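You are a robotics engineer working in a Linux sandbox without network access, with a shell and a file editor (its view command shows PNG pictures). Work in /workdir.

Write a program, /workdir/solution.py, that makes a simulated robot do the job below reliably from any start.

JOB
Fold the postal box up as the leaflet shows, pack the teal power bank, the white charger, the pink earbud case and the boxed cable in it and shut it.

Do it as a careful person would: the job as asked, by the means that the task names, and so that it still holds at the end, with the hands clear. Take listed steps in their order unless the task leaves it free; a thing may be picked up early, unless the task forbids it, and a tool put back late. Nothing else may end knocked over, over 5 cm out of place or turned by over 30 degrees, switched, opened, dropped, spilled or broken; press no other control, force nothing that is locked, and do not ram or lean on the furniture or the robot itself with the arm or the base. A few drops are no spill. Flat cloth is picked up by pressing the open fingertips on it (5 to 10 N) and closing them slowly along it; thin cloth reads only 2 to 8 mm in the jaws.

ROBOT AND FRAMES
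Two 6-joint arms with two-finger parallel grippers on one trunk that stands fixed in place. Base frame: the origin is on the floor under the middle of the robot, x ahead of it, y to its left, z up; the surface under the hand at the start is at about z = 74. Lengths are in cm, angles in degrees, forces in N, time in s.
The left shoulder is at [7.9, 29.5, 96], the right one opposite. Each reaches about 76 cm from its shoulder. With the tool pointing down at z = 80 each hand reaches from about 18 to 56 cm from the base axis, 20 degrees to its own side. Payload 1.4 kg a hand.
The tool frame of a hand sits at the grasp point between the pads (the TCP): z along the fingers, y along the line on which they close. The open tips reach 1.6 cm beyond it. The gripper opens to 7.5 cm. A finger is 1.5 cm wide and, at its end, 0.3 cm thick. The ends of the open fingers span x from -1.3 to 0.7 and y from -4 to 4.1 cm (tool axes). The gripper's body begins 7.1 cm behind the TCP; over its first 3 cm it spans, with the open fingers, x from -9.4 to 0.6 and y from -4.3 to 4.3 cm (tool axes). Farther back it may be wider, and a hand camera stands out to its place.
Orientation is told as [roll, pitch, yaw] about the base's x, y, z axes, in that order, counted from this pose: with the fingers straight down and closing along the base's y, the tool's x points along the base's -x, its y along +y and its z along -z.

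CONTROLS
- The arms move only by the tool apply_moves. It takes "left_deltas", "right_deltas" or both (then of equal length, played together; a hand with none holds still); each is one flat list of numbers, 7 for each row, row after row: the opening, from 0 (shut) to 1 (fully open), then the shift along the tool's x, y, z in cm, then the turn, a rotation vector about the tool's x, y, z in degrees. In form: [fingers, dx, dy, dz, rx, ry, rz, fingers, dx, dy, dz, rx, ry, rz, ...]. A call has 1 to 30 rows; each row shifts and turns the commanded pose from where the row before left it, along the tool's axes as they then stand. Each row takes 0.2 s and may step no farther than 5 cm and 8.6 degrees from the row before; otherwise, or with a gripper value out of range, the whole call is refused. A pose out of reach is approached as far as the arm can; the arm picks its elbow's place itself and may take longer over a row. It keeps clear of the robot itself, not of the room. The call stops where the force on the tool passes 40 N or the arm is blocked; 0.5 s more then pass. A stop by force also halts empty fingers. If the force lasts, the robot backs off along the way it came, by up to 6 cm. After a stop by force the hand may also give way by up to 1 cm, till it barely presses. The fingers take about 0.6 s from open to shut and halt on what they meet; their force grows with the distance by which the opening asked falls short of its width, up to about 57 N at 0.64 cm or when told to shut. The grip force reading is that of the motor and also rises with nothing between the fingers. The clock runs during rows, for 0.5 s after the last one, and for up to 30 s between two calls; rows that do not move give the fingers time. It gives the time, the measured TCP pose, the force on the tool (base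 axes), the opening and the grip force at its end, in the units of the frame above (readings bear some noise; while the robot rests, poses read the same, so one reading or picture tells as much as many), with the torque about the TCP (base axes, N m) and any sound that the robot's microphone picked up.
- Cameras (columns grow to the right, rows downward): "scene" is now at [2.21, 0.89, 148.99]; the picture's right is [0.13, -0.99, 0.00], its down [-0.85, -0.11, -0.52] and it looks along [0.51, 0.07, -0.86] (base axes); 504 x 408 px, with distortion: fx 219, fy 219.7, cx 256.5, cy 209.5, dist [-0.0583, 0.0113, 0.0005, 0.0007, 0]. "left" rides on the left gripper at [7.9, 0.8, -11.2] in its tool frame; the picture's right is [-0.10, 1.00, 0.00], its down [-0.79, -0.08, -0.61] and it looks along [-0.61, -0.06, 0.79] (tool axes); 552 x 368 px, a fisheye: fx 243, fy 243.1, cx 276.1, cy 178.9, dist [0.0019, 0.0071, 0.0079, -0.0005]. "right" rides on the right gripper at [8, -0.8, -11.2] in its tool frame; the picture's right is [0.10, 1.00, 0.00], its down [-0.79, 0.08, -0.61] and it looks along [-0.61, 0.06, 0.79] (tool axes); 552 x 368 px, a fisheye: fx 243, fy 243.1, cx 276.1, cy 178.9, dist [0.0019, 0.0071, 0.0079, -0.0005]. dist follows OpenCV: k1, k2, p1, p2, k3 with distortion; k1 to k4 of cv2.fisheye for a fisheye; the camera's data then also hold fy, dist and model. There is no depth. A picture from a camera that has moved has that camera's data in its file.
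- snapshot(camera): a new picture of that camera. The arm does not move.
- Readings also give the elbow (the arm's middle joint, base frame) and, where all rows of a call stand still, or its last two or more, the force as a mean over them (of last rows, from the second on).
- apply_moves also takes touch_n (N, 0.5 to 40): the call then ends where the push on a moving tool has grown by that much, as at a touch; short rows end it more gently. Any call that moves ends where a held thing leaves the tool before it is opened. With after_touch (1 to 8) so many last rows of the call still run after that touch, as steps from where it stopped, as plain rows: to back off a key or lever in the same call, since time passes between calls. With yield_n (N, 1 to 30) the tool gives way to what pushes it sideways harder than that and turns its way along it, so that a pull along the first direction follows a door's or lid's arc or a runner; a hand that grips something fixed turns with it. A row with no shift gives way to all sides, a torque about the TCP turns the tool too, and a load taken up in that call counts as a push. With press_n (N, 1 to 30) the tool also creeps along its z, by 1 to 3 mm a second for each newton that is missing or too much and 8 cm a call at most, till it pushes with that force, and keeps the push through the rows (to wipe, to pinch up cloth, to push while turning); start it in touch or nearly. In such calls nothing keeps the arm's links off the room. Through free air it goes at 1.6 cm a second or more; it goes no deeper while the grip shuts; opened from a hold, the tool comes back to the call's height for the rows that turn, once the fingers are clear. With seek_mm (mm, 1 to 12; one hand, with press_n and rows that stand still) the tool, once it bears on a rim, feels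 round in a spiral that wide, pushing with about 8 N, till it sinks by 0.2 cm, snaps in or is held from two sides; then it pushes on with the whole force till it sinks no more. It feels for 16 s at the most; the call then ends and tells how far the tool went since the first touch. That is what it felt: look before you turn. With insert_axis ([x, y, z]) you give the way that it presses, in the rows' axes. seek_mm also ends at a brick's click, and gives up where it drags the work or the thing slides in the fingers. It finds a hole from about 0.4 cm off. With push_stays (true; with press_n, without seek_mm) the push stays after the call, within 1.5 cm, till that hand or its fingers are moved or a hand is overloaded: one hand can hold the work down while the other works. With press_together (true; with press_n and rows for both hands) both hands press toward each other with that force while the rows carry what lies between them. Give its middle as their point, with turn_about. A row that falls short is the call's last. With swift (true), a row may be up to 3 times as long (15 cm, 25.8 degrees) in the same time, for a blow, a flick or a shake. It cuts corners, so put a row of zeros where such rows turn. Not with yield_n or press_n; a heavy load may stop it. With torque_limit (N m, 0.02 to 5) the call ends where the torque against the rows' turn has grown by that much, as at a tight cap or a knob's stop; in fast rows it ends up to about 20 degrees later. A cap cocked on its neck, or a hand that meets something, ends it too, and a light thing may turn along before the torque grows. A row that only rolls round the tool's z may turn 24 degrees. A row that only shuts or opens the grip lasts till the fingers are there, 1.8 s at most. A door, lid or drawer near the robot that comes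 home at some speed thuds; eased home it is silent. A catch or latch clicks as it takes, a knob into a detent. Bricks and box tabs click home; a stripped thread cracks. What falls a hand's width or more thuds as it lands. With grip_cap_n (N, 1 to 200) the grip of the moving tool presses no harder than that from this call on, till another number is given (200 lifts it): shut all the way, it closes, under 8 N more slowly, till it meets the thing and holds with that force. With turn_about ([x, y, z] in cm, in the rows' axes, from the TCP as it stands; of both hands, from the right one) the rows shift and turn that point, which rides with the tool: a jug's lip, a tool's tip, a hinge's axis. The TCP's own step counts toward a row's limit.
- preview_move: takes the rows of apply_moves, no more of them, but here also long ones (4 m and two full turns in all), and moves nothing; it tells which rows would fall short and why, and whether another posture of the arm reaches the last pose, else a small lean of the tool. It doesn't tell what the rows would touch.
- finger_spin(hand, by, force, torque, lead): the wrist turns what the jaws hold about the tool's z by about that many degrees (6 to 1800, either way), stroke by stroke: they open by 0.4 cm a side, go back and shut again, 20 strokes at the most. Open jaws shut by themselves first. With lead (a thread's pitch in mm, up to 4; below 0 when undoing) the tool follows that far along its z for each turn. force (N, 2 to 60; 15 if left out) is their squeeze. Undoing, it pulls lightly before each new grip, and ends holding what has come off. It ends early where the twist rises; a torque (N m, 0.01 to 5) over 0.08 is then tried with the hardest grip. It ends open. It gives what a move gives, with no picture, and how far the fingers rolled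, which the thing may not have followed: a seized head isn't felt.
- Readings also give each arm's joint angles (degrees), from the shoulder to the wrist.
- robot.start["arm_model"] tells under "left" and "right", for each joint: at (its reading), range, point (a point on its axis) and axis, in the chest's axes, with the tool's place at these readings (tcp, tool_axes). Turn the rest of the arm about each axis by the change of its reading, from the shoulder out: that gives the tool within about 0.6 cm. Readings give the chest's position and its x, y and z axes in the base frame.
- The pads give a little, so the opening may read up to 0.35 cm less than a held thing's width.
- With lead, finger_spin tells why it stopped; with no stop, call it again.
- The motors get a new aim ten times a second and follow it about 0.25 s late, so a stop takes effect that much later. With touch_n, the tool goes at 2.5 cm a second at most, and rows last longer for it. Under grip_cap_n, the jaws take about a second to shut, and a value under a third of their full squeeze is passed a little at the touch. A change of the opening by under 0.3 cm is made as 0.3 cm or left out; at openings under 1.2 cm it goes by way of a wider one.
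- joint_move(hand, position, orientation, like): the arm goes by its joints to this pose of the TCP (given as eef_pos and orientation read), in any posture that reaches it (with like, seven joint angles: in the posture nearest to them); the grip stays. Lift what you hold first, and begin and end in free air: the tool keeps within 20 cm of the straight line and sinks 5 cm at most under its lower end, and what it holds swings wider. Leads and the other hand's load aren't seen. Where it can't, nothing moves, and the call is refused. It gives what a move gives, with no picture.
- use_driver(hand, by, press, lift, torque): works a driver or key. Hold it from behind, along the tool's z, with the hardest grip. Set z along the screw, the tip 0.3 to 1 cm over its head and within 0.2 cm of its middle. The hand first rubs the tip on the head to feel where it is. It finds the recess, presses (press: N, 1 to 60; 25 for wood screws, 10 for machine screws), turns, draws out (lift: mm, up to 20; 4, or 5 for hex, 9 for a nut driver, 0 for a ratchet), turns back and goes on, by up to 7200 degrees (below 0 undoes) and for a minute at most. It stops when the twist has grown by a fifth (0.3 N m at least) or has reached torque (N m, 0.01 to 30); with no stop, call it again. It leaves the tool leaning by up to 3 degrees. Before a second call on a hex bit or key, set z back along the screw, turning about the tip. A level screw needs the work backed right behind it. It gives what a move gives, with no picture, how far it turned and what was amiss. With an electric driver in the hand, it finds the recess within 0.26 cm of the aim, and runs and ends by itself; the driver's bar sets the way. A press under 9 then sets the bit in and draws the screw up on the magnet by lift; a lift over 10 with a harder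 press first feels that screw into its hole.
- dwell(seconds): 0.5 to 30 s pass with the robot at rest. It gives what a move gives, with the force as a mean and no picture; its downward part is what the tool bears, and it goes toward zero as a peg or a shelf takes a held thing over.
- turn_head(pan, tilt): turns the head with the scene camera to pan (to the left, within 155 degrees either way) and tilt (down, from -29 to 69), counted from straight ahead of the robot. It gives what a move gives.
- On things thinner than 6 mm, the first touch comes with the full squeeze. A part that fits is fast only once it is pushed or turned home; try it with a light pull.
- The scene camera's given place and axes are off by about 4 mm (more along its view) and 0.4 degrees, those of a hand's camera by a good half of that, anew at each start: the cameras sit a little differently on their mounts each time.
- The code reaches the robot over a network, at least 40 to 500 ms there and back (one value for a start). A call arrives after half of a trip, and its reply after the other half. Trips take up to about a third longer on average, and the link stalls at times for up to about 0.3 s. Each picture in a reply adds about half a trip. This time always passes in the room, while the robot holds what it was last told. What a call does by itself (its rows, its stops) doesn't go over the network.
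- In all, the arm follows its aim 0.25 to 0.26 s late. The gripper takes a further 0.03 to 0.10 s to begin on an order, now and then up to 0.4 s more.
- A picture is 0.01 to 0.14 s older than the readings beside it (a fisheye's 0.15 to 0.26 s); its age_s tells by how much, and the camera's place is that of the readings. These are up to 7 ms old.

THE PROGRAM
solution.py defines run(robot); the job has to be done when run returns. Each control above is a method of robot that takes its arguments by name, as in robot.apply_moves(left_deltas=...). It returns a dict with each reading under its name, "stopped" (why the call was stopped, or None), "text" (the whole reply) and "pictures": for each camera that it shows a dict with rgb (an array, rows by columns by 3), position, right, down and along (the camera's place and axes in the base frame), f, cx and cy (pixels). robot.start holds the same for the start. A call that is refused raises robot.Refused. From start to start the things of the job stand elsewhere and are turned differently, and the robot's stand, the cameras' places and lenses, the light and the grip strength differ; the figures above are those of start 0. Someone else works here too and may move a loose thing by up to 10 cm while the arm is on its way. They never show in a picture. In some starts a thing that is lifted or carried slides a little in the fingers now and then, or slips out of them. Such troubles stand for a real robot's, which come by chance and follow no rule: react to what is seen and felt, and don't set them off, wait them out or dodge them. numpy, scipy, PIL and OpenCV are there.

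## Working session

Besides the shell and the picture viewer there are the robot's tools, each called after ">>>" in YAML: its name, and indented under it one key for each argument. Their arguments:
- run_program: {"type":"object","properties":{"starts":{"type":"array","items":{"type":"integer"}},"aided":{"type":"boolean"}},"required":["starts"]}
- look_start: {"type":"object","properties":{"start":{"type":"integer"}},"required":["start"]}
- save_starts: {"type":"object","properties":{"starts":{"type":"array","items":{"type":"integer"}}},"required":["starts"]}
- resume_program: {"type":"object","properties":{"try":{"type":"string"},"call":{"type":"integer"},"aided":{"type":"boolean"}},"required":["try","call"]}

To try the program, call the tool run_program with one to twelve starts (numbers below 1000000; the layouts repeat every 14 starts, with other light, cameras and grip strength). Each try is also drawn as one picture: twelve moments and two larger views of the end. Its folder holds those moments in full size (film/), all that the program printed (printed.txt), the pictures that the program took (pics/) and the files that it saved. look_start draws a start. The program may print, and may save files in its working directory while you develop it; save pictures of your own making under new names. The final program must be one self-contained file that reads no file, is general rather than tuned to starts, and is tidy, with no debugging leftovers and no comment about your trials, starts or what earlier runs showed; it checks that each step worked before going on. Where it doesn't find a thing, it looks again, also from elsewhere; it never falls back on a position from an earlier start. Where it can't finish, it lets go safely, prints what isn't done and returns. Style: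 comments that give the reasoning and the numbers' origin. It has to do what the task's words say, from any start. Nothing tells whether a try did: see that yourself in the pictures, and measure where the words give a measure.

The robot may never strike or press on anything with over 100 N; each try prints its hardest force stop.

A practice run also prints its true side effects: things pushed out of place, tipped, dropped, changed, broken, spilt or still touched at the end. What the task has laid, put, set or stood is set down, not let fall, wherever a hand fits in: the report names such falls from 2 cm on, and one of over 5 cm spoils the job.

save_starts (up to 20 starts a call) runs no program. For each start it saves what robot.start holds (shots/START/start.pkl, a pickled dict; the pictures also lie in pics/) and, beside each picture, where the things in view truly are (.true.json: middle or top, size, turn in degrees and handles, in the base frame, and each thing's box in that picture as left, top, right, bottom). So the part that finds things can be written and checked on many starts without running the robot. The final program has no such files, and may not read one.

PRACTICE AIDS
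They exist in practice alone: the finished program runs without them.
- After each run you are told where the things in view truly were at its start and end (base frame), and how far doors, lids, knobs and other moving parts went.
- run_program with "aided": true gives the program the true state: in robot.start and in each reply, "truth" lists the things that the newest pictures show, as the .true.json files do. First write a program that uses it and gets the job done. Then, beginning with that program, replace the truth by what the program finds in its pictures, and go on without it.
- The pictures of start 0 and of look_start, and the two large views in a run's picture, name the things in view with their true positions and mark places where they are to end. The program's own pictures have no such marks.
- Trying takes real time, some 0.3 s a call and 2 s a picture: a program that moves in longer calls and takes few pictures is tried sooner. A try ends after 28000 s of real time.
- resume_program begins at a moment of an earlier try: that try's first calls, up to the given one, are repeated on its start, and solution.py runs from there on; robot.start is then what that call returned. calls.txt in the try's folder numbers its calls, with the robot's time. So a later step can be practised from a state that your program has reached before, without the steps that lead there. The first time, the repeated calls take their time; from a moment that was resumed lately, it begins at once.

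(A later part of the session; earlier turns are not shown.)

```bash
cd /workdir; grep -n "def springs_back_to" -A8 src/*.py; for d in runs/111_* runs/112_* runs/113_* runs/114_*; do [ -f $d/detail.txt ] && grep -qE "^hooked" $d/detail.txt && { echo $d; grep -E "^(pushed|nudged|under|up|looked|hooked|down|pinched|slid|let go)" $d/detail.txt | head -22; }; done 2>/dev/null | cut -c1-130 | head -170
```

```text
src/d_crease.py:10:def springs_back_to(peak):
src/d_crease.py-11-    """Where a crease comes to rest after a bend to `peak` degrees (measured on this card)."""
src/d_crease.py-12-    return max(0., 0.64 * (peak - 17))
src/d_crease.py-13-
src/d_crease.py-14-
src/d_crease.py-15-def straddle(out, side, roll, lean=0.):
src/d_crease.py-16-    """Tool axes with the jaws across a crease whose flap points along `out`: rolled inward
src/d_crease.py-17-    about the crease by `roll`, leaning along it by `lean`; `side` picks the outer finger."""
src/d_crease.py-18-    y = side * out
runs/111_start42
pushed 0,-0,-0  | 86,74 | 122,-0 [-2.   3.1] [-1.  1.  1.] w0.0 g40 [40.3, -13.7] 0
pushed 0,-0,-0  | 86,74 | 130,-0 [-2.6  3.1] [0. 1. 1.] w0.0 g44 [40.3, -13.6] 0
pushed 0,-0,-0  | 86,68 | 68,118 [-2.1  3.6] [-3.  1.  1.] w0.0 g43
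nudged 0,-0,-0  | 86,74 | 68,59 [-2.6  7.2] [-0. -0. -1.] w0.0 g44
under 0,-0,-0  | 70,74? | 68,59 [5.4 5.7] [-1.  0.  1.] w5.0 g0 [40.5, -13.6] 11
up 74,8,7  | 78,64 | 85,82 [0.1 7.2] [-1.  4.  0.] w0.9 g1 [41.0, -13.7] 0
looked 37,1,1  | 90,64? | 87,59 [9.  9.8] [-0.  1.  1.] w7.5 g0
hooked 90,98,33  | 90,90 | 90,90 [-4.   2.4] [0. 0. 4.] w4.2 g0
down 88,96,53  | 92,90 | 90,90 [-2.   3.3] [ 2. -4. -2.] w2.1 g4 [40.9, -13.5] 1
down 88,97,53 tab -3.06 | 90,90 | 90,90 [-2.1  2.9] [ 0. -0.  6.] w2.1 g3 [40.9, -13.5] 0
down 89,98,61 tab -2.44 | 90,90 | 90,90 [-1.8  2.5] [-2.  1. 16.] w1.8 g7
pinched 89,78,90 tab -1.62 | 90,88 | 90,90 [-1.5  2.5] [-1.  4. 16.] w1.3 g57
slid 0 89,77,92 tab -1.59 | 90,88 | 90,90 [-1.1  1.6] [-1.  2. 31.] w1.4 g17
slid 0 89,77,92 tab -1.56 | 90,88 | 90,90 [-1.1  1.2] [-2.  4. 36.] w1.4 g22
pinched 90,72,109 tab -0.63 | 91,88 | 90,90 [-1.1  2.2] [ 0.  2. -1.] w0.8 g57 [41.1, -13.6] 1
slid 0 90,75,106 tab -0.63 | 91,89 | 90,90 [-1.   1.7] [-1.  3. 17.] w0.9 g24 [41.1, -13.5] 0
slid 0 90,76,104 tab -0.64 | 90,89 | 90,90 [-0.9  1.4] [-0.  0. 25.] w0.9 g24
let go 90,80,99 tab -0.75 | 90,89 | 90,90 [-3.6  9.3] [ 2. -1.  0.] w7.5 g0 [41.2, -13.1] 1
under -2,-1,0 | 0,0? | 90,88? [ 0. -1. -2.] [ 1. -0.  1.] [41.4, -10.9] 0 11
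up 91,22,2 | 0,0 | 90?,88? [-1. -1.  1.] [-2.  2. -0.] [41.8, -11.1] 0 1
runs/111_start44
pushed 0,-0,-0  | 86,77 | 133,-0 [-2.2  3.1] [-0.  2. -0.] w0.0 g41 [40.0, -14.7] 0
pushed 0,-0,-0  | 86,70 | 69,122 [-2.1  3.4] [-1.  1.  0.] w0.0 g38 [40.0, -14.6] 0
nudged 0,-0,-0  | 86,77 | 69,64 [-2.6  7.2] [ 0.  0. -1.] w0.0 g41
under 1,-0,-0  | 69,77? | 69,64 [5.3 5.7] [-0.  1.  0.] w5.0 g0 [39.4, -14.6] 11
up 79,7,6  | 78,69 | 87,85 [0.4 7.2] [-2.  4. -0.] w1.0 g1 [39.9, -14.7] 0
looked 40,1,1  | 91,68 | 87,64 [9.  9.6] [-0.  0. -0.] w7.5 g0 [39.9, -14.6] 0
hooked 90,98,37  | 91,90 | 90,90 [-3.8  2.1] [ 1. -2.  3.] w4.3 g3
down 88,96,54 tab -3.02 | 92,90 | 90,90 [-1.4  3.2] [-1. -0. -2.] w2.3 g4 [39.8, -14.3] 1
down 89,97,56 tab -2.86 | 90,90 | 90,90 [-1.6  2.8] [-3.  2.  5.] w2.2 g3 [39.9, -14.5] 0
down 90,94,65 tab -2.42 | 90,90 | 90,90 [-1.4  2.4] [-1.  2. 16.] w2.0 g8
pinched 90,70,110 tab -0.63 | 90,88 | 90,90 [-0.5  2.4] [-0.  2. 15.] w0.9 g52 [39.9, -14.6] 0
let go 90,80,99 tab -0.75 | 91,89 | 90,90 [-3.6  9.3] [ 2. -1.  0.] w7.5 g0 [39.9, -14.5] 0
under -2,-1,0 | 0,0? | 88,89 [-0.  2.  1.] [1. 0. 1.] [41.6, -12.4] 0 11
up 58,64,-0 | 0,0 | 88,89? [ 0. -3.  1.] [-0.  1. -0.] [41.8, -12.5] 0 
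runs/111_start45
pushed 0,-0,-0  | 86,76 | 129,0 [-2.1  3.1] [-1.  1.  0.] w0.0 g36 [40.1, -14.6] 0
pushed 0,-0,-0  | 86,69 | 68,123 [-2.   3.7] [-1.  2.  0.] w0.0 g39 [39.9, -14.5] 0
nudged 0,-0,-0  | 86,76 | 68,64 [-2.6  7.3] [-2. -0.  0.] w0.0 g40
under 0,-0,-0  | 70,76 | 68,64 [5.5 5.6] [-1. -1.  2.] w5.0 g0 [39.4, -14.5] 12
up 75,7,6  | 81,68 | 86,83 [0.1 7.2] [-1.  3. -1.] w1.0 g1 [39.8, -14.5] 2
looked 39,1,1  | 91,67 | 87,64 [8.9 9.9] [-0. -0.  1.] w7.5 g0 [39.8, -14.4] 0
hooked 90,98,29  | 91,90 | 90,90 [-4.2  2.4] [-0.  0.  5.] w4.2 g0
down 88,96,48  | 92,90 | 90,90 [-1.9  3.3] [ 3. -4. -1.] w2.4 g4 [39.6, -13.7] 1
down 88,97,48  | 91,90 | 90,90 [-2.2  2.8] [-2.  2.  3.] w2.3 g3 [39.8, -14.1] 0
down 89,97,62 tab -2.43 | 91,90 | 90,90 [-1.7  2.2] [-2.  1. 19.] w1.8 g10
pinched 89,76,94 tab -1.51 | 91,88 | 90,90 [-1.3  2.3] [-1.  3. 18.] w1.3 g44 [39.8, -14.2] 0
slid 0 89,75,95 tab -1.47 | 90,88 | 90,90 [-1.1  1.2] [-3.  3. 28.] w1.4 g19
slid 0 89,75,96 tab -1.42 | 90,88 | 90,90 [-1.   0.6] [-1.  1. 31.] w1.4 g20
pinched 90,72,108 tab -0.64 | 91,88 | 90,90 [-0.9  2.1] [-1.  3. -1.] w0.9 g51 [40.0, -14.0] 1
slid 0 90,76,104 tab -0.64 | 91,89 | 90,90 [-1.   1.4] [-2. -0. 14.] w0.9 g15 [39.8, -14.3] 0
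slid 2 90,80,101 tab -0.63 | 91,89 | 90,90 [-1.   1.1] [-0.  2. 24.] w0.9 g19
let go 90,81,98 tab -0.75 | 92,89 | 90,90 [-3.6  9.1] [-1.  1. -0.] w7.5 g0 [39.9, -14.1] 1
under -1,-1,0 | 1,0 | 90?,89? [ 1. -2. -1.] [ 1. -1.  5.] [41.0, -11.9] 0 11
up 91,21,2 | 1,0 | 90?,89? [-1. -1. -1.] [-0.  2.  1.] [40.9, -11.9] 0 1
runs/111_start46
pushed 1,-0,-0  | 84,75 | 119,-1 [-2.   3.2] [-1.  2.  1.] w0.0 g39 [40.5, -15.3] 1
pushed 1,-0,-0  | 85,75 | 129,-1 [-2.7  3.4] [-1.  2.  1.] w0.0 g39 [40.3, -15.2] 1
pushed 1,-0,-0  | 85,68 | 68,123 [-2.1  3.7] [-3.  2.  0.] w0.0 g34 [39.9, -15.0] 0
nudged 1,-0,-0  | 85,76 | 68,63 [-2.7  7.3] [ 1. -1. -1.] w0.0 g39
under 1,-0,-0  | 62,76? | 68,63 [5.6 5.6] [-0. -1.  1.] w5.0 g0 [39.4, -15.0] 12
up 76,8,6  | 76,67 | 86,84 [0.2 7.2] [-0.  4.  0.] w1.0 g1 [40.0, -15.0] 0
looked 38,1,1  | 89,67? | 85,63 [9.5 9.8] [0. 0. 0.] w7.5 g0 [39.9, -15.2] 0
hooked 90,97,34  | 90,90 | 90,90 [-3.9  2.3] [-1.  0.  5.] w4.2 g1 [39.9, -15.3] 0
down 89,96,58 tab -2.76 | 91,90 | 90,90 [-1.3  3. ] [ 3. -3. -2.] w2.3 g3 [39.7, -14.6] 2
down 89,96,58 tab -2.76 | 90,90 | 90,90 [-1.8  2.5] [-2.  0.  0.] w2.3 g4 [39.9, -15.1] 1
down 89,95,64 tab -2.38 | 90,90 | 90,90 [-1.6  2.1] [-2.  4. 12.] w2.0 g8 [39.8, -15.2] 0
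pinched 90,70,108 tab -0.80 | 89,88 | 90,90 [-0.7  2.1] [-1.  2. 15.] w1.0 g39
slid 0 90,70,109 tab -0.78 | 89,88 | 90,90 [-0.6  0.6] [-0.  1. 14.] w1.0 g13
slid 0 90,70,109 tab -0.77 | 89,88 | 90,90 [-0.6  0.2] [-0.  1. 22.] w1.0 g13
pinched 90,76,104 tab -0.63 | 89,89 | 90,90 [-0.6  2.4] [ 0.  4. -2.] w0.9 g51 [39.9, -15.0] 1
slid 2 90,79,101 tab -0.63 | 89,89 | 90,90 [-0.6  1.6] [ 1.  0. 18.] w0.9 g19 [39.9, -15.3] 0
let go 90,80,100 tab -0.75 | 90,89 | 90,90 [-3.6  9.5] [ 1. -1. -1.] w7.5 g0 [39.9, -15.1] 1
under -2,-1,0 | 0,0 | 88?,89? [ 1. -2. -1.] [-0. -1.  2.] [41.5, -12.5] 0 12
up 92,23,2 | 0,0 | 88?,89? [ 0. -2. -0.] [-2.  2.  3.] [41.4, -12.8] -1 2
runs/111_start47
pushed 0,-0,-0  | 86,73 | 118,0 [-2.2  3.1] [ 1.  1. -2.] w0.0 g43 [40.7, -14.8] 0
pushed 0,-0,-0  | 86,73 | 124,0 [-2.7  3.1] [-1.  2.  1.] w0.0 g45 [40.8, -14.7] 0
pushed 0,-0,-0  | 86,67 | 68,116 [-2.2  3.7] [-2.  2. -0.] w0.0 g45
pushed 0,-0,-0  | 86,65 | 68,130 [-2.7  3.5] [-2.  2.  0.] w0.0 g46
nudged 0,-0,-0  | 86,73 | 68,70 [-2.6  7.1] [ 1. -1. -2.] w0.0 g43
under 0,-0,-0  | 68,73? | 68,70 [5.2 5.8] [-1.  0.  1.] w5.0 g0 [40.8, -14.8] 11
up 76,7,6  | 78,68 | 86,84 [0.3 7.3] [-2.  4. -0.] w1.0 g1 [41.3, -14.9] 0
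looked 39,1,1  | 90,68? | 86,70 [9.2 9.6] [ 1.  0. -0.] w7.5 g0
hooked 90,82,19  | 90,92 | 90,112 [-3.7  4. ] [-0.  5. 29.] w4.2 g0 [41.3, -14.8] 0
down 88,95,57 tab -2.92 | 90,90 | 90,90 [-1.6  3.2] [-0. -2. -1.] w2.3 g2 [41.3, -14.4] 1
down 88,96,58 tab -2.80 | 90,90 | 90,90 [-1.7  2.8] [-2.  1.  4.] w2.3 g2 [41.4, -14.6] 0
down 90,89,71 tab -2.31 | 90,89 | 90,90 [-1.6  2.5] [-0.  3. 21.] w1.9 g15 [41.4, -14.7] 0
pinched 90,69,111 tab -0.63 | 90,89 | 90,90 [-0.6  2.5] [ 1. -1. 20.] w0.8 g59 [41.4, -14.8] 0
let go 90,80,99 tab -0.75 | 90,89 | 90,90 [-3.5  9. ] [1. 0. 0.] w7.5 g0
under -2,-1,0 | 0,0 | 90?,89? [ 1. -1. -2.] [ 2. -2.  2.] [41.7, -12.4] 0 12
up 91,20,2 | 0,0 | 90?,89? [ 1. -1.  0.] [-1.  1.  4.] [41.9, -12.3] -1 
runs/111_start48
pushed 1,0,-0  | 84,72 | 110,-0 [-2.2  3.4] [-2.  1. -0.] w0.0 g42 [40.1, -15.1] 1
pushed 1,0,-0  | 84,72 | 123,-0 [-2.7  3.3] [-0.  1.  1.] w0.0 g45 [40.0, -14.9] 1
pushed 1,0,-0  | 84,66 | 65,120 [-2.1  3.7] [-2.  2.  1.] w0.0 g39 [39.8, -14.9] 1
nudged 1,0,-0  | 84,74 | 65,61 [-2.6  7.3] [0. 0. 0.] w0.0 g44 [39.8, -14.8] 1
under 1,0,-0  | 60,74 | 65,61 [5.3 5.7] [ 0. -0.  1.] w5.0 g0 [38.9, -14.8] 11
up 68,9,8  | 79,65 | 84,79 [0.3 7.3] [-0.  3.  1.] w1.0 g1 [39.5, -14.9] 3
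looked 34,1,1  | 87,65 | 82,61 [ 9.  10.2] [ 0. -0.  0.] w7.5 g0 [39.5, -14.9] 1
hooked 91,86,20  | 89,92 | 90,104 [-4.1  4. ] [-2.  6. 30.] w4.2 g0 [39.6, -15.6] 1
down 90,84,26  | 89,92 | 90,103 [-3.6  5.1] [-2. -0. 14.] w2.5 g10
down 90,83,30  | 89,92 | 90,101 [-3.7  4.6] [-4.  3. 27.] w2.5 g6
down 89,88,75 tab -2.09 | 89,89 | 90,90 [-2.9  2.6] [-2.  3. 22.] w1.7 g48 [39.4, -15.5] 1
pinched 89,73,99 tab -1.30 | 89,88 | 90,90 [-2.4  2.7] [-3.  1. 20.] w1.2 g57
slid 0 89,72,101 tab -1.23 | 89,88 | 90,90 [-2.3  1.3] [-1.  0. 27.] w1.3 g20
slid 0 89,72,102 tab -1.20 | 89,88 | 90,90 [-2.2  0.7] [-1. -1. 27.] w1.3 g19
pinched 90,72,109 tab -0.63 | 89,88 | 90,90 [-0.9  2. ] [-0.  1. -2.] w0.8 g54 [39.6, -13.9] 2
slid 0 90,72,108 tab -0.63 | 88,88 | 90,90 [-1.5  0.9] [ 0. -2.  8.] w0.9 g15 [39.2, -14.7] 1
slid 0 90,72,108 tab -0.64 | 88,88 | 90,90 [-1.5  0.7] [-0. -1. 15.] w0.9 g15 [39.3, -14.8] 1
pinched 90,74,106 tab -0.63 | 88,88 | 90,90 [-1.1  1.9] [ 2. -6.  1.] w0.9 g58 [39.5, -14.2] 1
slid 0 90,76,105 tab -0.63 | 88,89 | 90,90 [-1.2  1.2] [-0. -2. 13.] w0.9 g14 [39.3, -14.4] 1
slid 0 90,77,103 tab -0.64 | 88,89 | 90,90 [-1.2  0.8] [ 0. -2. 16.] w0.9 g14 [39.2, -14.4] 1
pinched 90,80,100 tab -0.63 | 89,89 | 90,90 [-1.3  2.1] [-0.  1.  0.] w0.8 g58 [39.5, -14.3] 1
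let go 90,79,100 tab -0.75 | 89,89 | 90,90 [-3.5  8.9] [ 1. -2. -1.] w7.5 g0 [39.4, -14.9] 1
runs/111_start49
pushed 0,-0,-0  | 85,77 | 122,-1 [-2.   3.3] [-1.  0. -0.] w0.0 g36 [39.6, -13.6] 0
pushed 0,-0,-0  | 85,71 | 64,119 [-2.1  3.5] [-2.  1.  1.] w0.0 g36
nudged 0,-0,-0  | 85,77 | 64,62 [-2.6  7.3] [ 1. -1. -1.] w0.0 g36
under 0,-0,-0  | 65,77? | 64,62 [5.4 5.6] [0. 0. 1.] w5.0 g0 [39.2, -13.4] 12
up 77,8,6  | 78,68 | 86,84 [0.2 7.1] [-0.  2.  1.] w1.0 g1 [39.6, -13.4] 0
looked 39,1,1  | 90,68? | 86,62 [9.3 9.8] [0. 0. 1.] w7.5 g0
hooked 90,98,35  | 90,90 | 90,90 [-3.8  2.2] [0. 0. 4.] w4.2 g1
down 88,96,55 tab -2.99 | 92,90 | 90,90 [-1.7  3.1] [ 2. -2. -1.] w2.3 g3 [39.6, -13.3] 2
down 89,97,56 tab -2.87 | 90,90 | 90,90 [-1.8  2.6] [-2.  1.  5.] w2.3 g2 [39.6, -13.3] 0
down 89,97,62 tab -2.41 | 90,90 | 90,90 [-1.5  2.2] [-2.  3. 18.] w2.0 g11
pinched 90,71,104 tab -1.10 | 90,88 | 90,90 [-0.8  2.3] [-2.  4. 20.] w1.1 g44
slid 0 90,70,106 tab -0.96 | 90,88 | 90,90 [-0.7  0.5] [-0.  0. 15.] w1.2 g10
slid 0 90,70,106 tab -0.94 | 90,88 | 90,90 [-0.6  0.2] [-0.  2. 26.] w1.2 g10
pinched 90,72,108 tab -0.63 | 90,88 | 90,90 [-0.7  2.1] [-1.  5.  0.] w0.9 g51 [39.7, -13.4] 1
slid 0 90,79,102 tab -0.63 | 90,89 | 90,90 [-0.5  1.6] [-0.  2. 16.] w1.0 g15 [39.7, -13.4] 0
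slid 2 90,80,101 tab -0.64 | 90,89 | 90,90 [-0.5  0.9] [-0.  1. 18.] w1.0 g15
let go 90,79,100 tab -0.75 | 90,89 | 90,90 [-3.6  9.1] [ 0. -1. -0.] w7.5 g0
under -1,-1,0 | 0,0 | 89?,90? [ 0. -2. -1.] [-0. -1.  1.] [41.3, -11.6] 1 12
up 92,19,2 | 0,0 | 89?,90? [-1. -0.  1.] [-1.  1.  1.] [41.5, -11.7] 1 1
runs/111_start50
pushed 0,-0,-0  | 84,76 | 122,-1 [-2.2  3.3] [-2.  3.  0.] w0.0 g38 [40.3, -18.3] 0
pushed 0,-0,-0  | 84,71 | 63,112 [-2.   3.4] [-2.  2.  1.] w0.0 g38
nudged 0,-0,-0  | 84,77 | 63,56 [-2.6  7.2] [-2.  1.  0.] w0.0 g39
under 0,-0,-0  | 66,77? | 63,56 [5.4 5.7] [-0.  2.  1.] w5.0 g0 [39.9, -18.5] 12
up 83,4,3  | 76,64 | 88,86 [0.5 6.9] [-1.  5. -1.] w1.0 g1 [40.5, -18.7] 0
looked 39,1,1  | 89,64? | 85,59 [9.2 9.9] [-0. -0.  0.] w7.5 g0 [40.4, -18.3] 0
hooked 88,96,39  | 90,90 | 90,90 [-3.8  1.8] [-2.  2. -0.] w4.2 g3 [40.3, -18.2] 1
down 89,86,78 tab -2.01 | 92,89 | 90,90 [-0.5  2.8] [-1.  2. -4.] w2.2 g5 [40.5, -17.1] 5
down 89,86,78 tab -2.00 | 89,89 | 90,90 [-0.7  2. ] [ 2. -3.  0.] w2.2 g5 [40.3, -17.8] 1
down 89,74,95 tab -1.51 | 88,88 | 90,90 [-1.3  1.3] [-2.  1.  2.] w1.9 g0 [40.3, -18.2] 0
pinched 90,71,109 tab -0.63 | 88,88 | 90,90 [-0.2  1.4] [-3.  3. -0.] w0.8 g50 [40.4, -18.3] 0
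slid 0 90,73,107 tab -0.63 | 88,88 | 90,90 [-0.2  1. ] [-1.  0. 23.] w0.9 g17
slid 0 90,74,107 tab -0.63 | 88,88 | 90,90 [0.1 0.6] [-1.  1. 29.] w0.9 g17
pinched 90,77,104 tab -0.63 | 89,89 | 90,90 [-0.2  2.2] [ 3. -3.  1.] w0.8 g50 [40.1, -18.1] 1
slid 0 90,79,101 tab -0.64 | 89,89 | 90,90 [-0.7  1.7] [ 0.  0. 19.] w0.9 g18 [40.0, -18.2] 0
slid 0 90,79,101 tab -0.64 | 89,89 | 90,90 [-0.5  1.2] [ 1. -0. 21.] w0.9 g18
pinched 90,80,100 tab -0.63 | 89,89 | 90,90 [-0.   1.8] [-3.  4. -4.] w0.9 g50 [40.3, -17.9] 1
slid 0 90,80,100 tab -0.64 | 89,89 | 90,90 [-0.3  1.2] [ 0. -1. 15.] w0.9 g17 [40.2, -18.2] 0
slid 0 90,80,100 tab -0.63 | 89,89 | 90,90 [-0.1  1. ] [-0.  2. 25.] w0.9 g17
pinched 90,82,98 tab -0.62 | 90,89 | 90,90 [-0.6  2. ] [ 3. -2.  5.] w0.9 g50 [39.7, -18.1] 1
slid 0 90,82,98 tab -0.63 | 90,89 | 90,90 [-0.5  1.6] [ 1. -0. 20.] w0.9 g18 [39.7, -18.1] 0
slid 0 90,82,98 tab -0.63 | 90,89 | 90,90 [-0.2  1.1] [-2.  1. 24.] w0.9 g19
runs/111_start51
pushed 0,-0,-0  | 84,79 | 114,-1 [-2.2  3.3] [-1.  3.  1.] w0.0 g45 [40.4, -15.1] 0
pushed 0,-0,-0  | 85,79 | 121,-1 [-2.8  3.2] [1. 0. 1.] w0.0 g46 [40.2, -15.1] 0
pushed 0,-0,-0  | 85,72 | 66,123 [-2.2  3.4] [-2.  2.  0.] w0.0 g46 [40.0, -15.0] 0
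nudged 0,-0,-0  | 85,79 | 66,64 [-2.6  6.9] [-1.  1. -1.] w0.0 g42 [39.9, -15.0] 0
under 0,-0,-0  | 66,79 | 66,64 [5.5 5.5] [-0.  0.  0.] w5.0 g0 [39.4, -15.0] 11
up 73,8,7  | 78,70 | 85,83 [0. 7.] [-0.  3.  0.] w1.0 g1 [39.8, -14.9] 1
looked 36,1,1  | 89,69 | 84,64 [8.7 9.6] [0. 0. 1.] w7.5 g0 [39.8, -14.9] 0
hooked 88,96,40  | 90,90 | 90,90 [-4.2  2.3] [0. 0. 5.] w4.2 g1
down 88,96,55 tab -3.02 | 90,90 | 90,90 [-1.9  3.3] [ 1. -4. -2.] w2.3 g3 [39.7, -13.9] 2
down 88,96,56 tab -2.93 | 90,90 | 90,90 [-2.3  2.6] [ 0. -2.  3.] w2.3 g2 [39.7, -14.4] 1
```

```bash
cd /workdir; sed -n 1,110p src/a_geom.py; ls runs/115_start68
```

```text
import copy
import re

import cv2
import numpy as np
from scipy import ndimage
from scipy.spatial import distance
from scipy.spatial.transform import Rotation

# ---------------------------------------------------------------- geometry

X, Y, Z = np.eye(3)
TABLE = 74.0            # height of the work surface, as the task gives it
TIP = 1.6               # the fingertips reach this far beyond the TCP
SPAN = 7.5              # full opening of the gripper
DOWN = np.diag([-1., 1., -1.])      # tool axes at orientation [0, 0, 0]
SHOULDER = {'left': np.array([6., 30., 96.]), 'right': np.array([6., -30., 96.])}


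def sin(deg):
    return np.sin(np.radians(deg))


def cos(deg):
    return np.cos(np.radians(deg))


def unit(v):
    return v / np.maximum(np.linalg.norm(v, axis=-1, keepdims=True), 1e-9)


def turn(vector):
    """Rotation matrix of a rotation vector given in degrees."""
    return Rotation.from_rotvec(vector, degrees=True).as_matrix()


def turn_of(matrix):
    return Rotation.from_matrix(matrix).as_rotvec(degrees=True)


def wrist(hand, p, R):
    """The wrist's centre, from the first joint's axis (lengths from arm_model)."""
    return p - 16.63 * R[:, 2] - 4.4 * R[:, 0] - SHOULDER[hand]


def joints(hand, p, R):
    """Joint angles for a tool pose, the reach that the arm has left (cm), and each joint's
    line as a point and an axis."""
    side = 1 if hand == 'right' else -1
    w, z = wrist(hand, p, R), R[:, 2]
    out = unit(w * [1, 1, 0])
    across = np.cross(Z, out)
    pitch = np.degrees(np.arctan2(z @ out, z[2])) % 360
    sway = np.degrees(np.arcsin(np.clip(z @ across, -1, 1)))
    x, h = w @ out - 2 - 7.38 * sin(pitch), w[2] - 7.38 * cos(pitch)
    upper, fore, far = 26.4, 25.22, np.hypot(x, h)
    bend = np.degrees(np.arccos(np.clip((far**2 - upper**2 - fore**2) / (2 * upper * fore), -1, 1)))
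    lift = np.degrees(np.arctan2(x, h) - np.arctan2(fore * sin(bend), upper + fore * cos(bend)))
    front = cos(pitch) * out - sin(pitch) * Z
    roll = np.degrees(np.arctan2(front @ R[:, 1], front @ R[:, 0]))
    angles = [side * np.degrees(np.arctan2(w[1], w[0])), lift, bend + 13.75,
              pitch - lift - bend - 13.75, 90 - side * sway, -side * roll]
    points = [0 * Z, 2 * out, (2 + upper * sin(lift)) * out + upper * cos(lift) * Z, (2 + x) * out + h * Z, w, w]
    return np.array(angles), upper + fore - far, (SHOULDER[hand] + points, np.array([Z, across, across, across, front, z]))


def pushing(hand, p, R, point, force):
    """The pose to ask for so that the soft arm stays at (p, R) while its `point` exerts `force`."""
    points, axes = joints(hand, p, R)[2]
    torques = np.sum(axes * np.cross(point - points, force), axis=1) / 100
    # degrees per N m, from the lag of the readings behind the command under load
    spins = axes * (torques * [0.16, 0.14, 0.17, 1.9, 1.9, 1.9])[:, None]
    return p + np.radians(np.cross(spins, p - points).sum(axis=0)), turn(spins.sum(axis=0)) @ R


def ease(hand, p, R):
    """Degrees between a pose and the nearest joint limit; negative if out of reach."""
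    q, spare, _ = joints(hand, p, R)
    if spare <= 0:
        return 5 * spare
    return min(np.min(q - [-148, -88, 14, -88, 2, -118]), np.min([173, 118, 175, 88, 178, 118] - q))


# Balls that stand for an arm where the robot keeps the two apart, fitted to preview_move's
# answers: link (0 forearm, 1 wrist, 2 hand), centre in that link's axes, radius.
BALLS = np.array([(0, -2.8, 5.6, 2, 1.9), (0, -8, 0, 4, 3.5), (0, 1.7, 0, -1.1, 4.7), (1, -5.4, 0, -3.1, 3.2),
                  (1, 0.4, 0, 6.7, 3.4), (1, -1.9, 0, -0.4, 3.6), (2, -4.7, 0, -15.1, 3.3), (2, -8, 0, -9.6, 2.6),
                  (2, -6.7, 5.3, -9, 1.2), (2, -6.7, -5.3, -9, 1.2), (2, -2.6, 0, -6.3, 2.8), (2, 0, 0, 0.5, 1.3),
                  (2, 8.5, 0, -12, 2), (2, 3.9, 0, -12, 1.2)])


def balls(hand, p, R):
    points, axes = joints(hand, p, R)[2]
    links = [(points[k], np.c_[a, axes[1], np.cross(a, axes[1])])
             for k in (3, 4) for a in [unit(points[k] - points[k - 1])]] + [(p, R)]
    return np.array([links[int(b[0])][0] + links[int(b[0])][1] @ b[1:4] for b in BALLS])


def gap(one, other):
    """Room (cm) between an arm's balls and the other arm's, the robot's table-high base, the
    arm's own post and the mast behind; the last three are fitted like the balls, but only to 2 cm."""
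    x, y, z = one.T
    base = np.hypot(np.maximum(x - 16.8, 0), np.maximum(z - 86.6, 0))
    post = np.hypot(np.hypot(x - 3.8, abs(y) - 30), np.maximum(z - 96, 0)) - 7.3
    return np.min(np.c_[distance.cdist(one, other) - BALLS[:, 4], base - 1, post - 1, x + 4] - BALLS[:, 4:])
calls.txt
film
film.png
pics
printed.txt
solution.py
```

```bash
cd /workdir; cat src/d_crease.py; grep -n "def crease" -A62 src/k_job.py src/m_fold.py | cut -d- -f3- | head -120
```

```text
# ---------------------------------------------------------------- creasing
# Card springs back by about half, so a flap that has to stand upright is first folded nearly
# flat. One hand does that: its inner finger holds the card down behind the crease, its outer
# finger takes the flap's edge, and the hand rolls inward while the jaws close.

NOTCH = 0.31            # the smallest change of the opening that the gripper makes


def springs_back_to(peak):
    """Where a crease comes to rest after a bend to `peak` degrees (measured on this card)."""
    return max(0., 0.64 * (peak - 17))


def straddle(out, side, roll, lean=0.):
    """Tool axes with the jaws across a crease whose flap points along `out`: rolled inward
    about the crease by `roll`, leaning along it by `lean`; `side` picks the outer finger."""
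    y = side * out
    return turn(np.cross(out, Z) * roll) @ turn(out * lean) @ np.c_[np.cross(Z, y), y, -Z]


def corner(radius, angle, inset, roll):
    """A point of the flap's outer face from the inner fingertip: along the jaws, and up the fingers."""
    x = radius * cos(angle) + CARD / 2 * sin(angle) + inset
    z = radius * sin(angle) - CARD / 2 * (1 + cos(angle))
    return x * cos(roll) + z * sin(roll), z * cos(roll) - x * sin(roll)


class Foothold:
    """A hand whose inner fingertip is pressed on one spot of the card and stays there, while
    the hand rolls, spins and closes about it."""

    def __init__(self, arms, hand, blank, spot, out, side, opening, roll=0., lean=0.):
        self.arms, self.hand, self.blank, self.side = arms, hand, blank, side
        self.spot, self.out, self.opening, self.roll, self.lean = np.array([*spot[:2], CARD]), out, opening, roll, lean
        self.depth, self.push, self.borne = 0., 0., 1.      # borne: the inner finger's share of the push

    def pose(self, lift=0., push=0.):
        R = self.blank.axes() @ straddle(self.out, self.side, self.roll, self.lean)
        # a rolled finger stands on its back edge, 0.3 cm behind the pad
        heel = self.blank.world(self.spot - 0.28 * self.out + lift * Z)
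        p = heel - R @ [0, -self.side * (self.opening / 2 + 0.28), TIP] + 0.75 * abs(sin(self.lean)) * Z
        load = heel + R[:, 1] * self.side * self.opening * (1 - self.borne)
        return (*pushing(self.hand, p, R, load, -Z * push), self.opening)

    def felt(self):
        return self.arms.get(self.hand, 'ft_force')[2]

    def bear(self, push):
        """Go to the present pose, pushing down with `push`. Gives the squeeze."""
        # the arm yields upward by 1 cm for about 45 N
        self.depth += np.clip((self.push - self.felt()) / 45, -0.3, 0.3) if self.push else 0.
        self.push = push
        stopped = self.arms.move({self.hand: [self.pose(-self.depth, push)]})
        note(self)  #D
        if stopped:
            raise Trouble('the hand was stopped')
        return self.squeeze()

    def squeeze(self):
        """The outer pad's force. The jaws give 1 cm for 62 N, and on a rolled hand half of
        what the inner finger bears along them helps to close them."""
        give = self.arms.get(self.hand, 'gripper_width') - self.arms.opening[self.hand]
        grip = self.arms.get(self.hand, 'grip_force')
        return (grip if grip > 1 else min(62 * give, 0.)) + self.felt() * sin(max(self.roll, 0)) / 2

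    def land(self, push, over):
        self.arms.travel(self.hand, *self.arms.raised(self.hand, *self.pose()[:2], over), self.opening, over)
        self.arms.move({self.hand: [self.pose(1.)]}, step=1.5)
        self.arms.move({self.hand: [self.pose(), self.pose(0, 0.7 * push)]}, step=0.3)
        self.push = push
        for _ in range(7):
            if abs(self.felt() - push) < 3:
                break
            self.bear(push)
        NOTE[1:] = [f'z{self.depth:.1f}']  #D

    def level(self):
        """Roll till both fingertips bear, as the torque about the TCP tells."""
        stride, last = 1.2, 0
        for _ in range(7):
            push, twist = (self.blank.axes().T @ self.arms.get(self.hand, k) for k in ('ft_force', 'ft_torque'))
            share = 0.5 - (100 * twist @ np.cross(self.out, Z) - TIP * push @ self.out) / (max(push[2], 5) * self.opening)
            if 0.25 < share < 0.8:
                break
            way = 1 if share < 0.5 else -1
            stride /= 2 if way == -last or 0.1 < share < 0.9 else 1
            self.roll, last = self.roll + way * stride, way
            self.depth += np.radians(way * stride) * self.opening / 2
            self.bear(self.push)
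            NOTE[-1] = f'({self.roll:.1f})'  #D

    def most_roll(self):
        """How far the wrist can roll here, with some degrees to spare."""
        now, best = self.roll, 20
        for self.roll in range(22, 58, 2):
            if min(self.arms.ease(self.hand, *self.pose(0.3, push)) for push in (0, 24)) < 7:
                break
            best = self.roll
        self.roll = now
        return best

    def rise(self, over):
        self.arms.move({self.hand: [self.pose(0.3), (*self.arms.raised(self.hand, *self.pose()[:2], over), None)]}, step=2.5)

    def leave(self, path, over):
        """Let go by way of `path`, open the jaws, and roll back while rising."""
        self.roll = min(self.roll, self.most_roll() - 6)
        # the jaws answer sooner than the arm: opened under load they would dig into the table
        path = path + [self.pose(0.2 - self.depth)]
        self.opening = SPAN
        path += [self.pose(0.3 + sin(max(self.roll, 0)) / 2)]
        self.roll = min(self.roll, 5.)
        self.arms.move({self.hand: path + [(*self.arms.raised(self.hand, *self.pose()[:2], over), SPAN)]}, step=2.5)


def lift_flap(foot, length, angle, inset):
    """Raise a flap by its edge, to about upright at best. Gives its angle and the inset.

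    Up to about 40 degrees from the pad the edge sticks to it, so it is carried by rolling;
    beyond that it slides up the pad as the jaws close, with next to no grip force."""
    most, reach = foot.most_roll(), corner(length, angle, 0, 0)[0]
    # A closing step that makes the inner finger skid shakes the edge down a little. While the
    # edge is at the very tip, the stroke must get by on one hard squeeze.
    low = length * sin(angle) < 0.7
    foot.bear(7)
    foot.opening = min(foot.opening - NOTCH, reach + inset - 0.05)
    foot.bear(7)
    squeeze = foot.bear(17 if low else 24)
    for _ in range(4 if angle < 36 else 0):
        if squeeze > (9 if low else 3.5):
            break
        foot.opening -= NOTCH
        squeeze = foot.bear(foot.push)
    if angle < 36:
        inset = foot.arms.get(foot.hand, 'gripper_width') - reach
    on_pad, foot.borne, angles = corner(length, angle, inset, foot.roll)[1], 1., np.arange(0., 100.)
    slack = 0.
    while angle < (84 if foot.roll < 20 else 78) and foot.opening > 3:
        # far rolled, friction in the jaws hides the squeeze: go by how the span has shrunk
        closing = squeeze < (7 if low else 4.5) if foot.roll < 20 or low else slack > 0.12
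        if closing and low or foot.roll >= most:
            break
        if closing:
            foot.opening -= NOTCH
            foot.roll = min(most, foot.roll + (2.5 if angle - foot.roll < 45 and foot.roll > 1 else 0))
        else:
            foot.roll = min(most, foot.roll + (6 if squeeze > 10 else 3.5))
        squeeze, width = foot.bear(24), foot.arms.get(foot.hand, 'gripper_width')
        if closing and squeeze < 4.5 and angle - foot.roll > 33:
            angle = max(angle, angles[corner(length, angles, inset, foot.roll)[0] > width].max(initial=0))
            on_pad = corner(length, angle, inset, foot.roll)[1]
        else:
            height = on_pad * cos(foot.roll) + width * sin(foot.roll) + 0.2
            angle = max(angle, np.degrees(np.arcsin(min(height / length, 0.997))))
            if closing or foot.roll < 20:
                inset = min(inset, (width - corner(length, angle, 0, foot.roll)[0]) / cos(foot.roll))
        slack = width - corner(length, angle, inset, foot.roll)[0]
        NOTE[-1] += f'~{angle:.0f};'  #D
    return angle, inset


def fold_over(foot, length, angle, inset, peak):
    """Push a raised flap over: first the outer pad bears on its edge, then the fingertip on its
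    face, at about 0.6 of its length. Gives the angle reached and the way back."""
    most, back = min(foot.most_roll(), 42), []
    for aim in np.arange(angle + 1, peak + 1):
        x, z = corner(0.62 * length, max(aim, 115), inset, 0)
        roll = min(most, np.degrees(np.arctan2(z, x)), max(foot.roll, aim - 68), foot.roll + 8)
        if aim - roll < 90:
            width = corner(length, aim, inset, roll)[0]
        elif aim > 160:
            width = np.hypot(x, z)
        else:
            width = (inset * sin(aim) + CARD / 2 * (1 + cos(aim))) / sin(aim - roll)
        if aim - roll > 90 and corner(length, aim, inset, roll)[0] < 0.6:
            break       # the edge would meet the inner finger
        if width < foot.opening - NOTCH or abs(roll - foot.roll) > 6 and aim > 120 or aim + 1 > peak:
            foot.roll, foot.opening = roll, width if width < foot.opening - NOTCH else foot.opening
            foot.borne = np.interp(aim, [110, 175], [1, 0.5])
            if foot.bear(22) > 22:
                break
            angle = aim
            back.insert(0, (aim, foot.pose(-foot.depth, 10), foot.roll))
            NOTE[-1] += f'~{angle:.0f};'  #D
    back = [step for step in back if step[0] > 110][1::2]
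    if back:
        foot.roll, foot.opening = back[-1][2], back[-1][1][2]
    return angle, [step[1] for step in back]


# The side walls: the point of the crease where the hand works, and which finger is the outer
# one. Their creases go no further than about 138 degrees.
SIDES = {'near side': ((-9.15, -4), 1), 'far side': ((9.15, -4), -1)}
WALL, SIDE_PEAK = 4.85, 142

# Flaps that are pinched by their faces: where the fingertips go, the way the fingers point at
# no lean, and the flap's length. Then the grips to choose from: whether the fingers' widening
# side faces away from the crease (1) or toward it (-1), and their lean toward the crease.
PINCHES = {'tuck': ((0, -31.7), (1, 0), 4.1, [(wide, lean) for wide in (1, -1) for lean in range(50, 131, 20)])}
for _end, _s in (('near', -1), ('far', 1)):
    PINCHES[_end + ' back ear'] = ((_s * 12.05, -12.6), (-_s, 0), 5.9,
                                   [(1, -20), (1, -10), (1, 0), (1, 10), (-1, 0), (-1, 10), (-1, 20)])
    PINCHES[_end + ' wing'] = ((_s * 11.8, -26.6), (0, 1), 3.96, [(1, 10), (1, 18), (1, 26)])

# the angles that the locked front wall gives to itself and its neighbours
LOCKED = {'front wall': 90., 'wall top': 80., 'inner wall': 100., 'near side': 90., 'far side': 90., 'near front ear': 90., 'far front ear': 90.}
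# those to which it springs back if it isn't locked: rolled, half rolled, or pressed flat
UNLOCKED = [{'front wall': front, 'wall top': top, 'inner wall': inner, 'near side': 81., 'far side': 79.}
            for front, top, inner in ((44., 48., 60.), (44., 30., 10.), (10., 65., 100.))]
# those at which the lid is held while a wing is twisted
TAUT = {'back wall': 48., 'lid': 4.}
# those of the shut lid, and those to which it springs back if its tuck flap doesn't hold it
SHUT = {'back wall': 88., 'lid': 92., 'tuck': 86.}
SPRUNG = [{'back wall': 52., 'lid': 52., 'tuck': 52.}, {'back wall': 50., 'lid': 22., 'tuck': 52.}]

# Where along the front wall the left hand takes the box, its pitch, and its fingertips' height.
# The second way leaves room for the right hand at the far back ear, the third for packed things.
MIDDLE, ASIDE, SHALLOW = (0, 18, 2), (-4, 30, 2), (0, 18, 3)

HOVER = 5.3             # fingertips this high over their grip pass over the things and the walls
SQUEEZE = 28            # N; holds the power bank tenfold and doesn't crush the cable's carton
src/k_job.py:167:    def crease(self, name):
        """Bend a side wall stroke by stroke. It stays at 82 degrees at best."""
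        stage(self, name)  #D
        self.inspect(name)
        x = 39      # within easy reach
        if name == 'near side':
            # the outer finger has to come down either on the table or well clear of it
            flush = self.edge + self.blank.x - self.blank.world([-14, -4, 0])[0]
            x = max(x, flush + 2.4) if flush < 38.5 else flush - 2.8
        for _ in range(18):
            before, place = self.blank.bent[name], self.spot(x, -15, self.blank.yaw)
            if before >= 79:
                return
            if np.hypot(place[0] - self.blank.x, (place[1] - self.blank.y) / 2) > (1.5 if before < 25 and x != 39 else 2.5):
                self.drag(*place)
                self.inspect(name)
            self.stroke(name)
            self.inspect(name, 22)
            brief(f'{self.blank.bent[name]:.0f}/{tell(name)}')  #D
            if min(before, self.blank.bent[name]) > 70:
                return
        raise Trouble(f'the {name} does not stay bent')

    # ------------------------------------------------------------ small flaps

    def on_flap(self, name, angle, wide, lean, opening=0., back=0., across=0., above=0., others=None, pull=0.):
        """The right hand with its jaws on the faces of a flap that is bent by `angle`. It may be
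        drawn `back`, moved `across` toward the crease, or held `above` the flap's inner face."""
        point, along = (np.array([*part, 0.]) for part in PINCHES[name][:2])
        out, blank = np.array([*PANELS[name][2], 0.]), self.blank
        F, t = Blank(blank.x, blank.y, blank.yaw, {**blank.bent, **(others or {}), name: angle}, blank.tilt).frames()[name]
        z, x = cos(lean) * along - sin(lean) * out, -wide * (cos(lean) * out + sin(lean) * along)
        return F @ (point + (CARD / 2 + above) * Z - across * out - (TIP + back) * z - pull * Y) + t, F @ np.c_[x, np.cross(z, x), z], opening

    def twist(self, name, most, steady=None):
        """Pinch a flap and turn it about its crease by `most` degrees, or as far as the wrist goes.
        `steady` names angles to which other creases are taken meanwhile."""
        def turned(angle, way, opening=0., back=0.):
            share = np.clip((angle - start) / 40, 0, 1)
            others = {n: share * a + (1 - share) * self.blank.bent[n] for n, a in (steady or {}).items()}
            # the lid would buckle at its two hinges if it weren't kept taut
            return self.on_flap(name, angle, *way, opening, back, others=others, pull=0.8 * share * ('wing' in name))

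        def range_of(way):
            angles = np.linspace(start, most, 14)
            room = np.minimum.accumulate([self.arms.room('right', *turned(start, way, back=4))]
                                         + [self.arms.room('right', *turned(a, way)) for a in angles])[1:]
            # the more the fingers lean, the later the inner one is caught between a wing and the lid
            return max(zip(angles + np.minimum(room, 12) / 3 + way[1] / 6 * ('wing' in name) - 1000 * (room < 5), angles)) + (way,)

        start = self.blank.bent[name]
        score, peak, way = max(map(range_of, PINCHES[name][3]))
        log(name, f'{start:.0f} to {peak:.0f}', way, round(score - peak))  #D
        if DEV.get('dry'): return round(peak), way, round(3 * (score - peak))  #D
        if score < start + 20:
            raise Trouble(f'the {name} is out of reach')
        self.arms.travel('right', *turned(start, way, SPAN, 4), self.clearance())
        self.look('right', {name: 3})
        start, wide = self.blank.bent[name], 4.5 if name.endswith(' ear') else 5.5
        lag = self.arms.settle('right', *turned(start, way, wide, 3))
        p, R, _ = turned(start, way)
        self.arms.move({'right': [(p + lag, R, wide)]}, step=1.5)
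        self.arms.move({'right': [(p + lag, R, 0)]}, still=3)
```

```bash
cd /workdir; cat src/k_job.py | sed -n 1,400p | grep -n "def " ; grep -n "PANELS = " -A24 src/a_geom.py; for d in runs/111_* runs/110_* ; do head -8 $d/printed.txt | tr '\n' ' ' | cut -c1-260; echo; done
```

```text
5:    def __init__(self, robot):
15:    def survey(self):
35:    def doubts(self, creases=2):
43:    def look(self, hand, doubt=None, states=({},)):
60:    def align(self, doubt=None, states=({},)):
64:    def hover(self, name, inward, ahead=0.):
71:    def inspect(self, name, doubt=3):
80:    def clearance(self):
84:    def park(self, *hands):
89:    def spot(self, x, y, yaw):
99:    def stroke(self, name):
125:    def drag(self, x, y):
141:    def take_side(self, lean=0., v=-2.):
146:        def grip(blank, rise=0., opening=0., angle=rest):
156:    def release_side(self, grip):
160:    def place(self, x, y, yaw):
167:    def crease(self, name):
192:    def on_flap(self, name, angle, wide, lean, opening=0., back=0., across=0., above=0., others=None, pull=0.):
201:    def twist(self, name, most, steady=None):
204:        def turned(angle, way, opening=0., back=0.):
210:        def range_of(way):
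244:    def hem(self, name, gap):
250:        def at(way, beyond, opening, back=0.):
 [ns@7] 9/10 24/26 40/40 76/75 80/80  [fs@145] 6/5 10/11 22/22 35/34 49/49 72/70 75/74  [bring@363] p  [fe@382] 61/62,86 69/68,86 76/59,68  [bring@412]  [front@422] clicks 2 92/90,80,99  [fbe@490] 50/51 88/89  

<v2 0.00 0.9> Setback: the box does not look as it should <v4 0.00 0.9> Setback: the box does not look as it should <v6 0.00 0.9> Setback: the box does not look as it should END 30 -0,-0,0,0?,0?,0? 

 [ns@7] 5/6 6/8 11/14 27/29 37/38 70/72 77/78  [fs@204] 13/11 32/27 44/39 72/71 79/77  [bring@349] p  [fe@368] 69/69,86 76/64,70  [bring@392]  [front@402] clicks 2 92/90,80,99  [fbe@455] 50/52 87/90  

 [ns@7] 10/13 17/19 44/44 69/72 75/78 77/80  [fs@192] 11/10 23/21 40/37 72/71 77/76  [bring@336] p  [fe@355] 68/68,86 73/64,68  [bring@377]  [front@387] clicks 2 92/90,81,98  [fbe@456] 50/51 87/89  

 [ns@7] 8/10 8/11 9/12 11/15 36/36 72/73 75/75  [fs@251] 1/0 1/1 13/11 16/16 30/27 77/76 74/76  [bring@452] p  [fe@471] 60/60,84 68/68,85 78/63,68  [bring@501]  [front@511] clicks 2 92/90,80,100  [fbe@577] 50/51 87/89  

 [ns@7] 3/5 5/7 5/7 15/18 29/32 45/46 75/75 79/79  [fs@231] 2/2 4/3 3/3 3/4 5/3 6/5 22/14 23/22 40/37 70/71 73/73  [bring@534] p  [fe@553] 62/62,86 68/68,86 60/60,67 77/70,65  [bring@595]  [front@605] clicks 2 92/90,80,99  [fbe@659] 50/52 88/89  

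 [ns@7] 5/5 6/6 9/9 29/29 71/72 72/74  [fs@193] 4/4 7/6 6/5 21/18 35/32 70/72 73/72  [bring@396] p  [fe@415] 54/56,84 64/65,84 77/61,66  [bring@448]  [front@458] clicks 2 93/90,79,100  [fbe@546] 50/52 88/89  

 [ns@7] 8/9 8/10 13/13 26/28 40/40 75/75 76/76  [fs@206] 5/4 15/10 26/21 40/35 71/72 77/77  [bring@368] p  [fe@387] 63/64,85 71/62,71  [bring@409]  [front@419] STOP seat_tabs w 2 (left hand): force 40 N  clicks 2 92/90,79,100  [fbe@487] 51/52 89/90  

 [ns@7] 2/4 5/7 7/8 8/9 9/11 26/26 38/37 71/71 78/78  [fs@246] 5/6 15/12 30/27 42/42 71/72 76/77  [bring@430] p  [fe@449] 63/63,84 63/56,71  [bring@472]  [front@482] STOP seat_tabs w 2 (left hand): force 40 N  clicks 0 92/90,82,97  [fbe@580] 50/51 84/87 92/93 

 [ns@7] 10/12 40/38 72/74 77/79  [fs@136] 2/1 15/13 32/30 37/35 69/70 73/75 77/79  [bring@314] p  [fe@333] 59/59,84 66/66,85 75/64,72  [bring@366]  [front@376] clicks 2 92/90,79,100  [fbe@440] 50/51 87/89  

 [ns@7] 9/12 13/14 34/35 60/62 71/74 75/78  [fs@204] 1/1 19/17 34/30 75/74 77/76  [bring@353] p  [fe@372] 64/64,90 71/57,70  [bring@395]  [front@405] clicks 2 92/90,81,98  [fbe@482] 49/51 87/89  

 [ns@7] 6/8 7/10 9/12 43/39 67/70 77/79 78/81  [fs@232] 6/6 14/11 28/25 41/39 71/74 76/78  [bring@397] p  [fe@416] 63/63,87 76/66,70  [bring@438]  [front@448] clicks 2 92/90,81,98  [fbe@528] 52/52 89/90  

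 [ns@7] 8/10 26/26 37/37 72/73 78/78  [fs@158] 4/3 8/7 9/8 15/13 26/22 35/34 72/71 72/73  [bring@389] p  [fe@408] 64/63,86 72/62,69  [bring@431]  [front@441] clicks 2 92/90,80,99  [fbe@496] 51/52 89/90  

 [ns@7] 11/12 36/35 70/73 74/77 77/80  [fs@161] 6/5 8/7 8/7 13/12 24/23 41/37 74/73 77/77  [bring@384] p  [fe@403] 66/64,86 76/66,70  [bring@427]  [front@437] clicks 2 92/90,80,99  [fbe@493] 49/51 86/88  

 [ns@7] 6/11 8/12 40/35 STOP bear  1 (right hand): force 40 N  41/35 68/72 74/77 76/79  [fs@197] 2/1 5/3 5/3 4/4 6/6 15/16 24/25 36/36 STOP bear  1 (right hand): force 40 N  37/36 74/73 77/76  [bring@494] p  [fe@513] 53/52,85 60/61,85 67/69,85 63/61,71  [bring

 [ns@7] 4/6 8/10 10/12 25/26 40/40 71/71 71/71  [fs@192] 4/4 13/9 24/19 35/32 70/71 72/72  [bring@361] p  [fe@380] STOP push_ear can't take that pose f STOP settle can't take that pose f 41/40,84 STOP push_ear can't take that pose f STOP settle can't take that

 [ns@7] 5/7 11/11 14/13 17/16 40/38 STOP bear  1 (right hand): force 40 N  39/38 69/73 74/78 76/80  [fs@282] 5/4 6/5 15/10 20/18 35/33 73/74 77/78  [bring@477] p  [fe@496] 61/60,87 70/69,87 63/62,75  [bring@529]  [front@539] STOP seat_tabs w 2 (left hand): for

 [ns@7] 3/4 8/10 8/11 8/11 9/12 19/23 31/34 STOP bear  1 (right hand): force 40 N  31/34 66/68 73/75 77/78  [fs@305] 2/1 0/0 1/0 2/2 3/2 11/9 19/14 26/18 33/26 33/27 38/32 68/67 75/73 76/75  [bring@695] p  [fe@714] 66/66,88 71/62,70  [bring@738]  [front@748] c
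```

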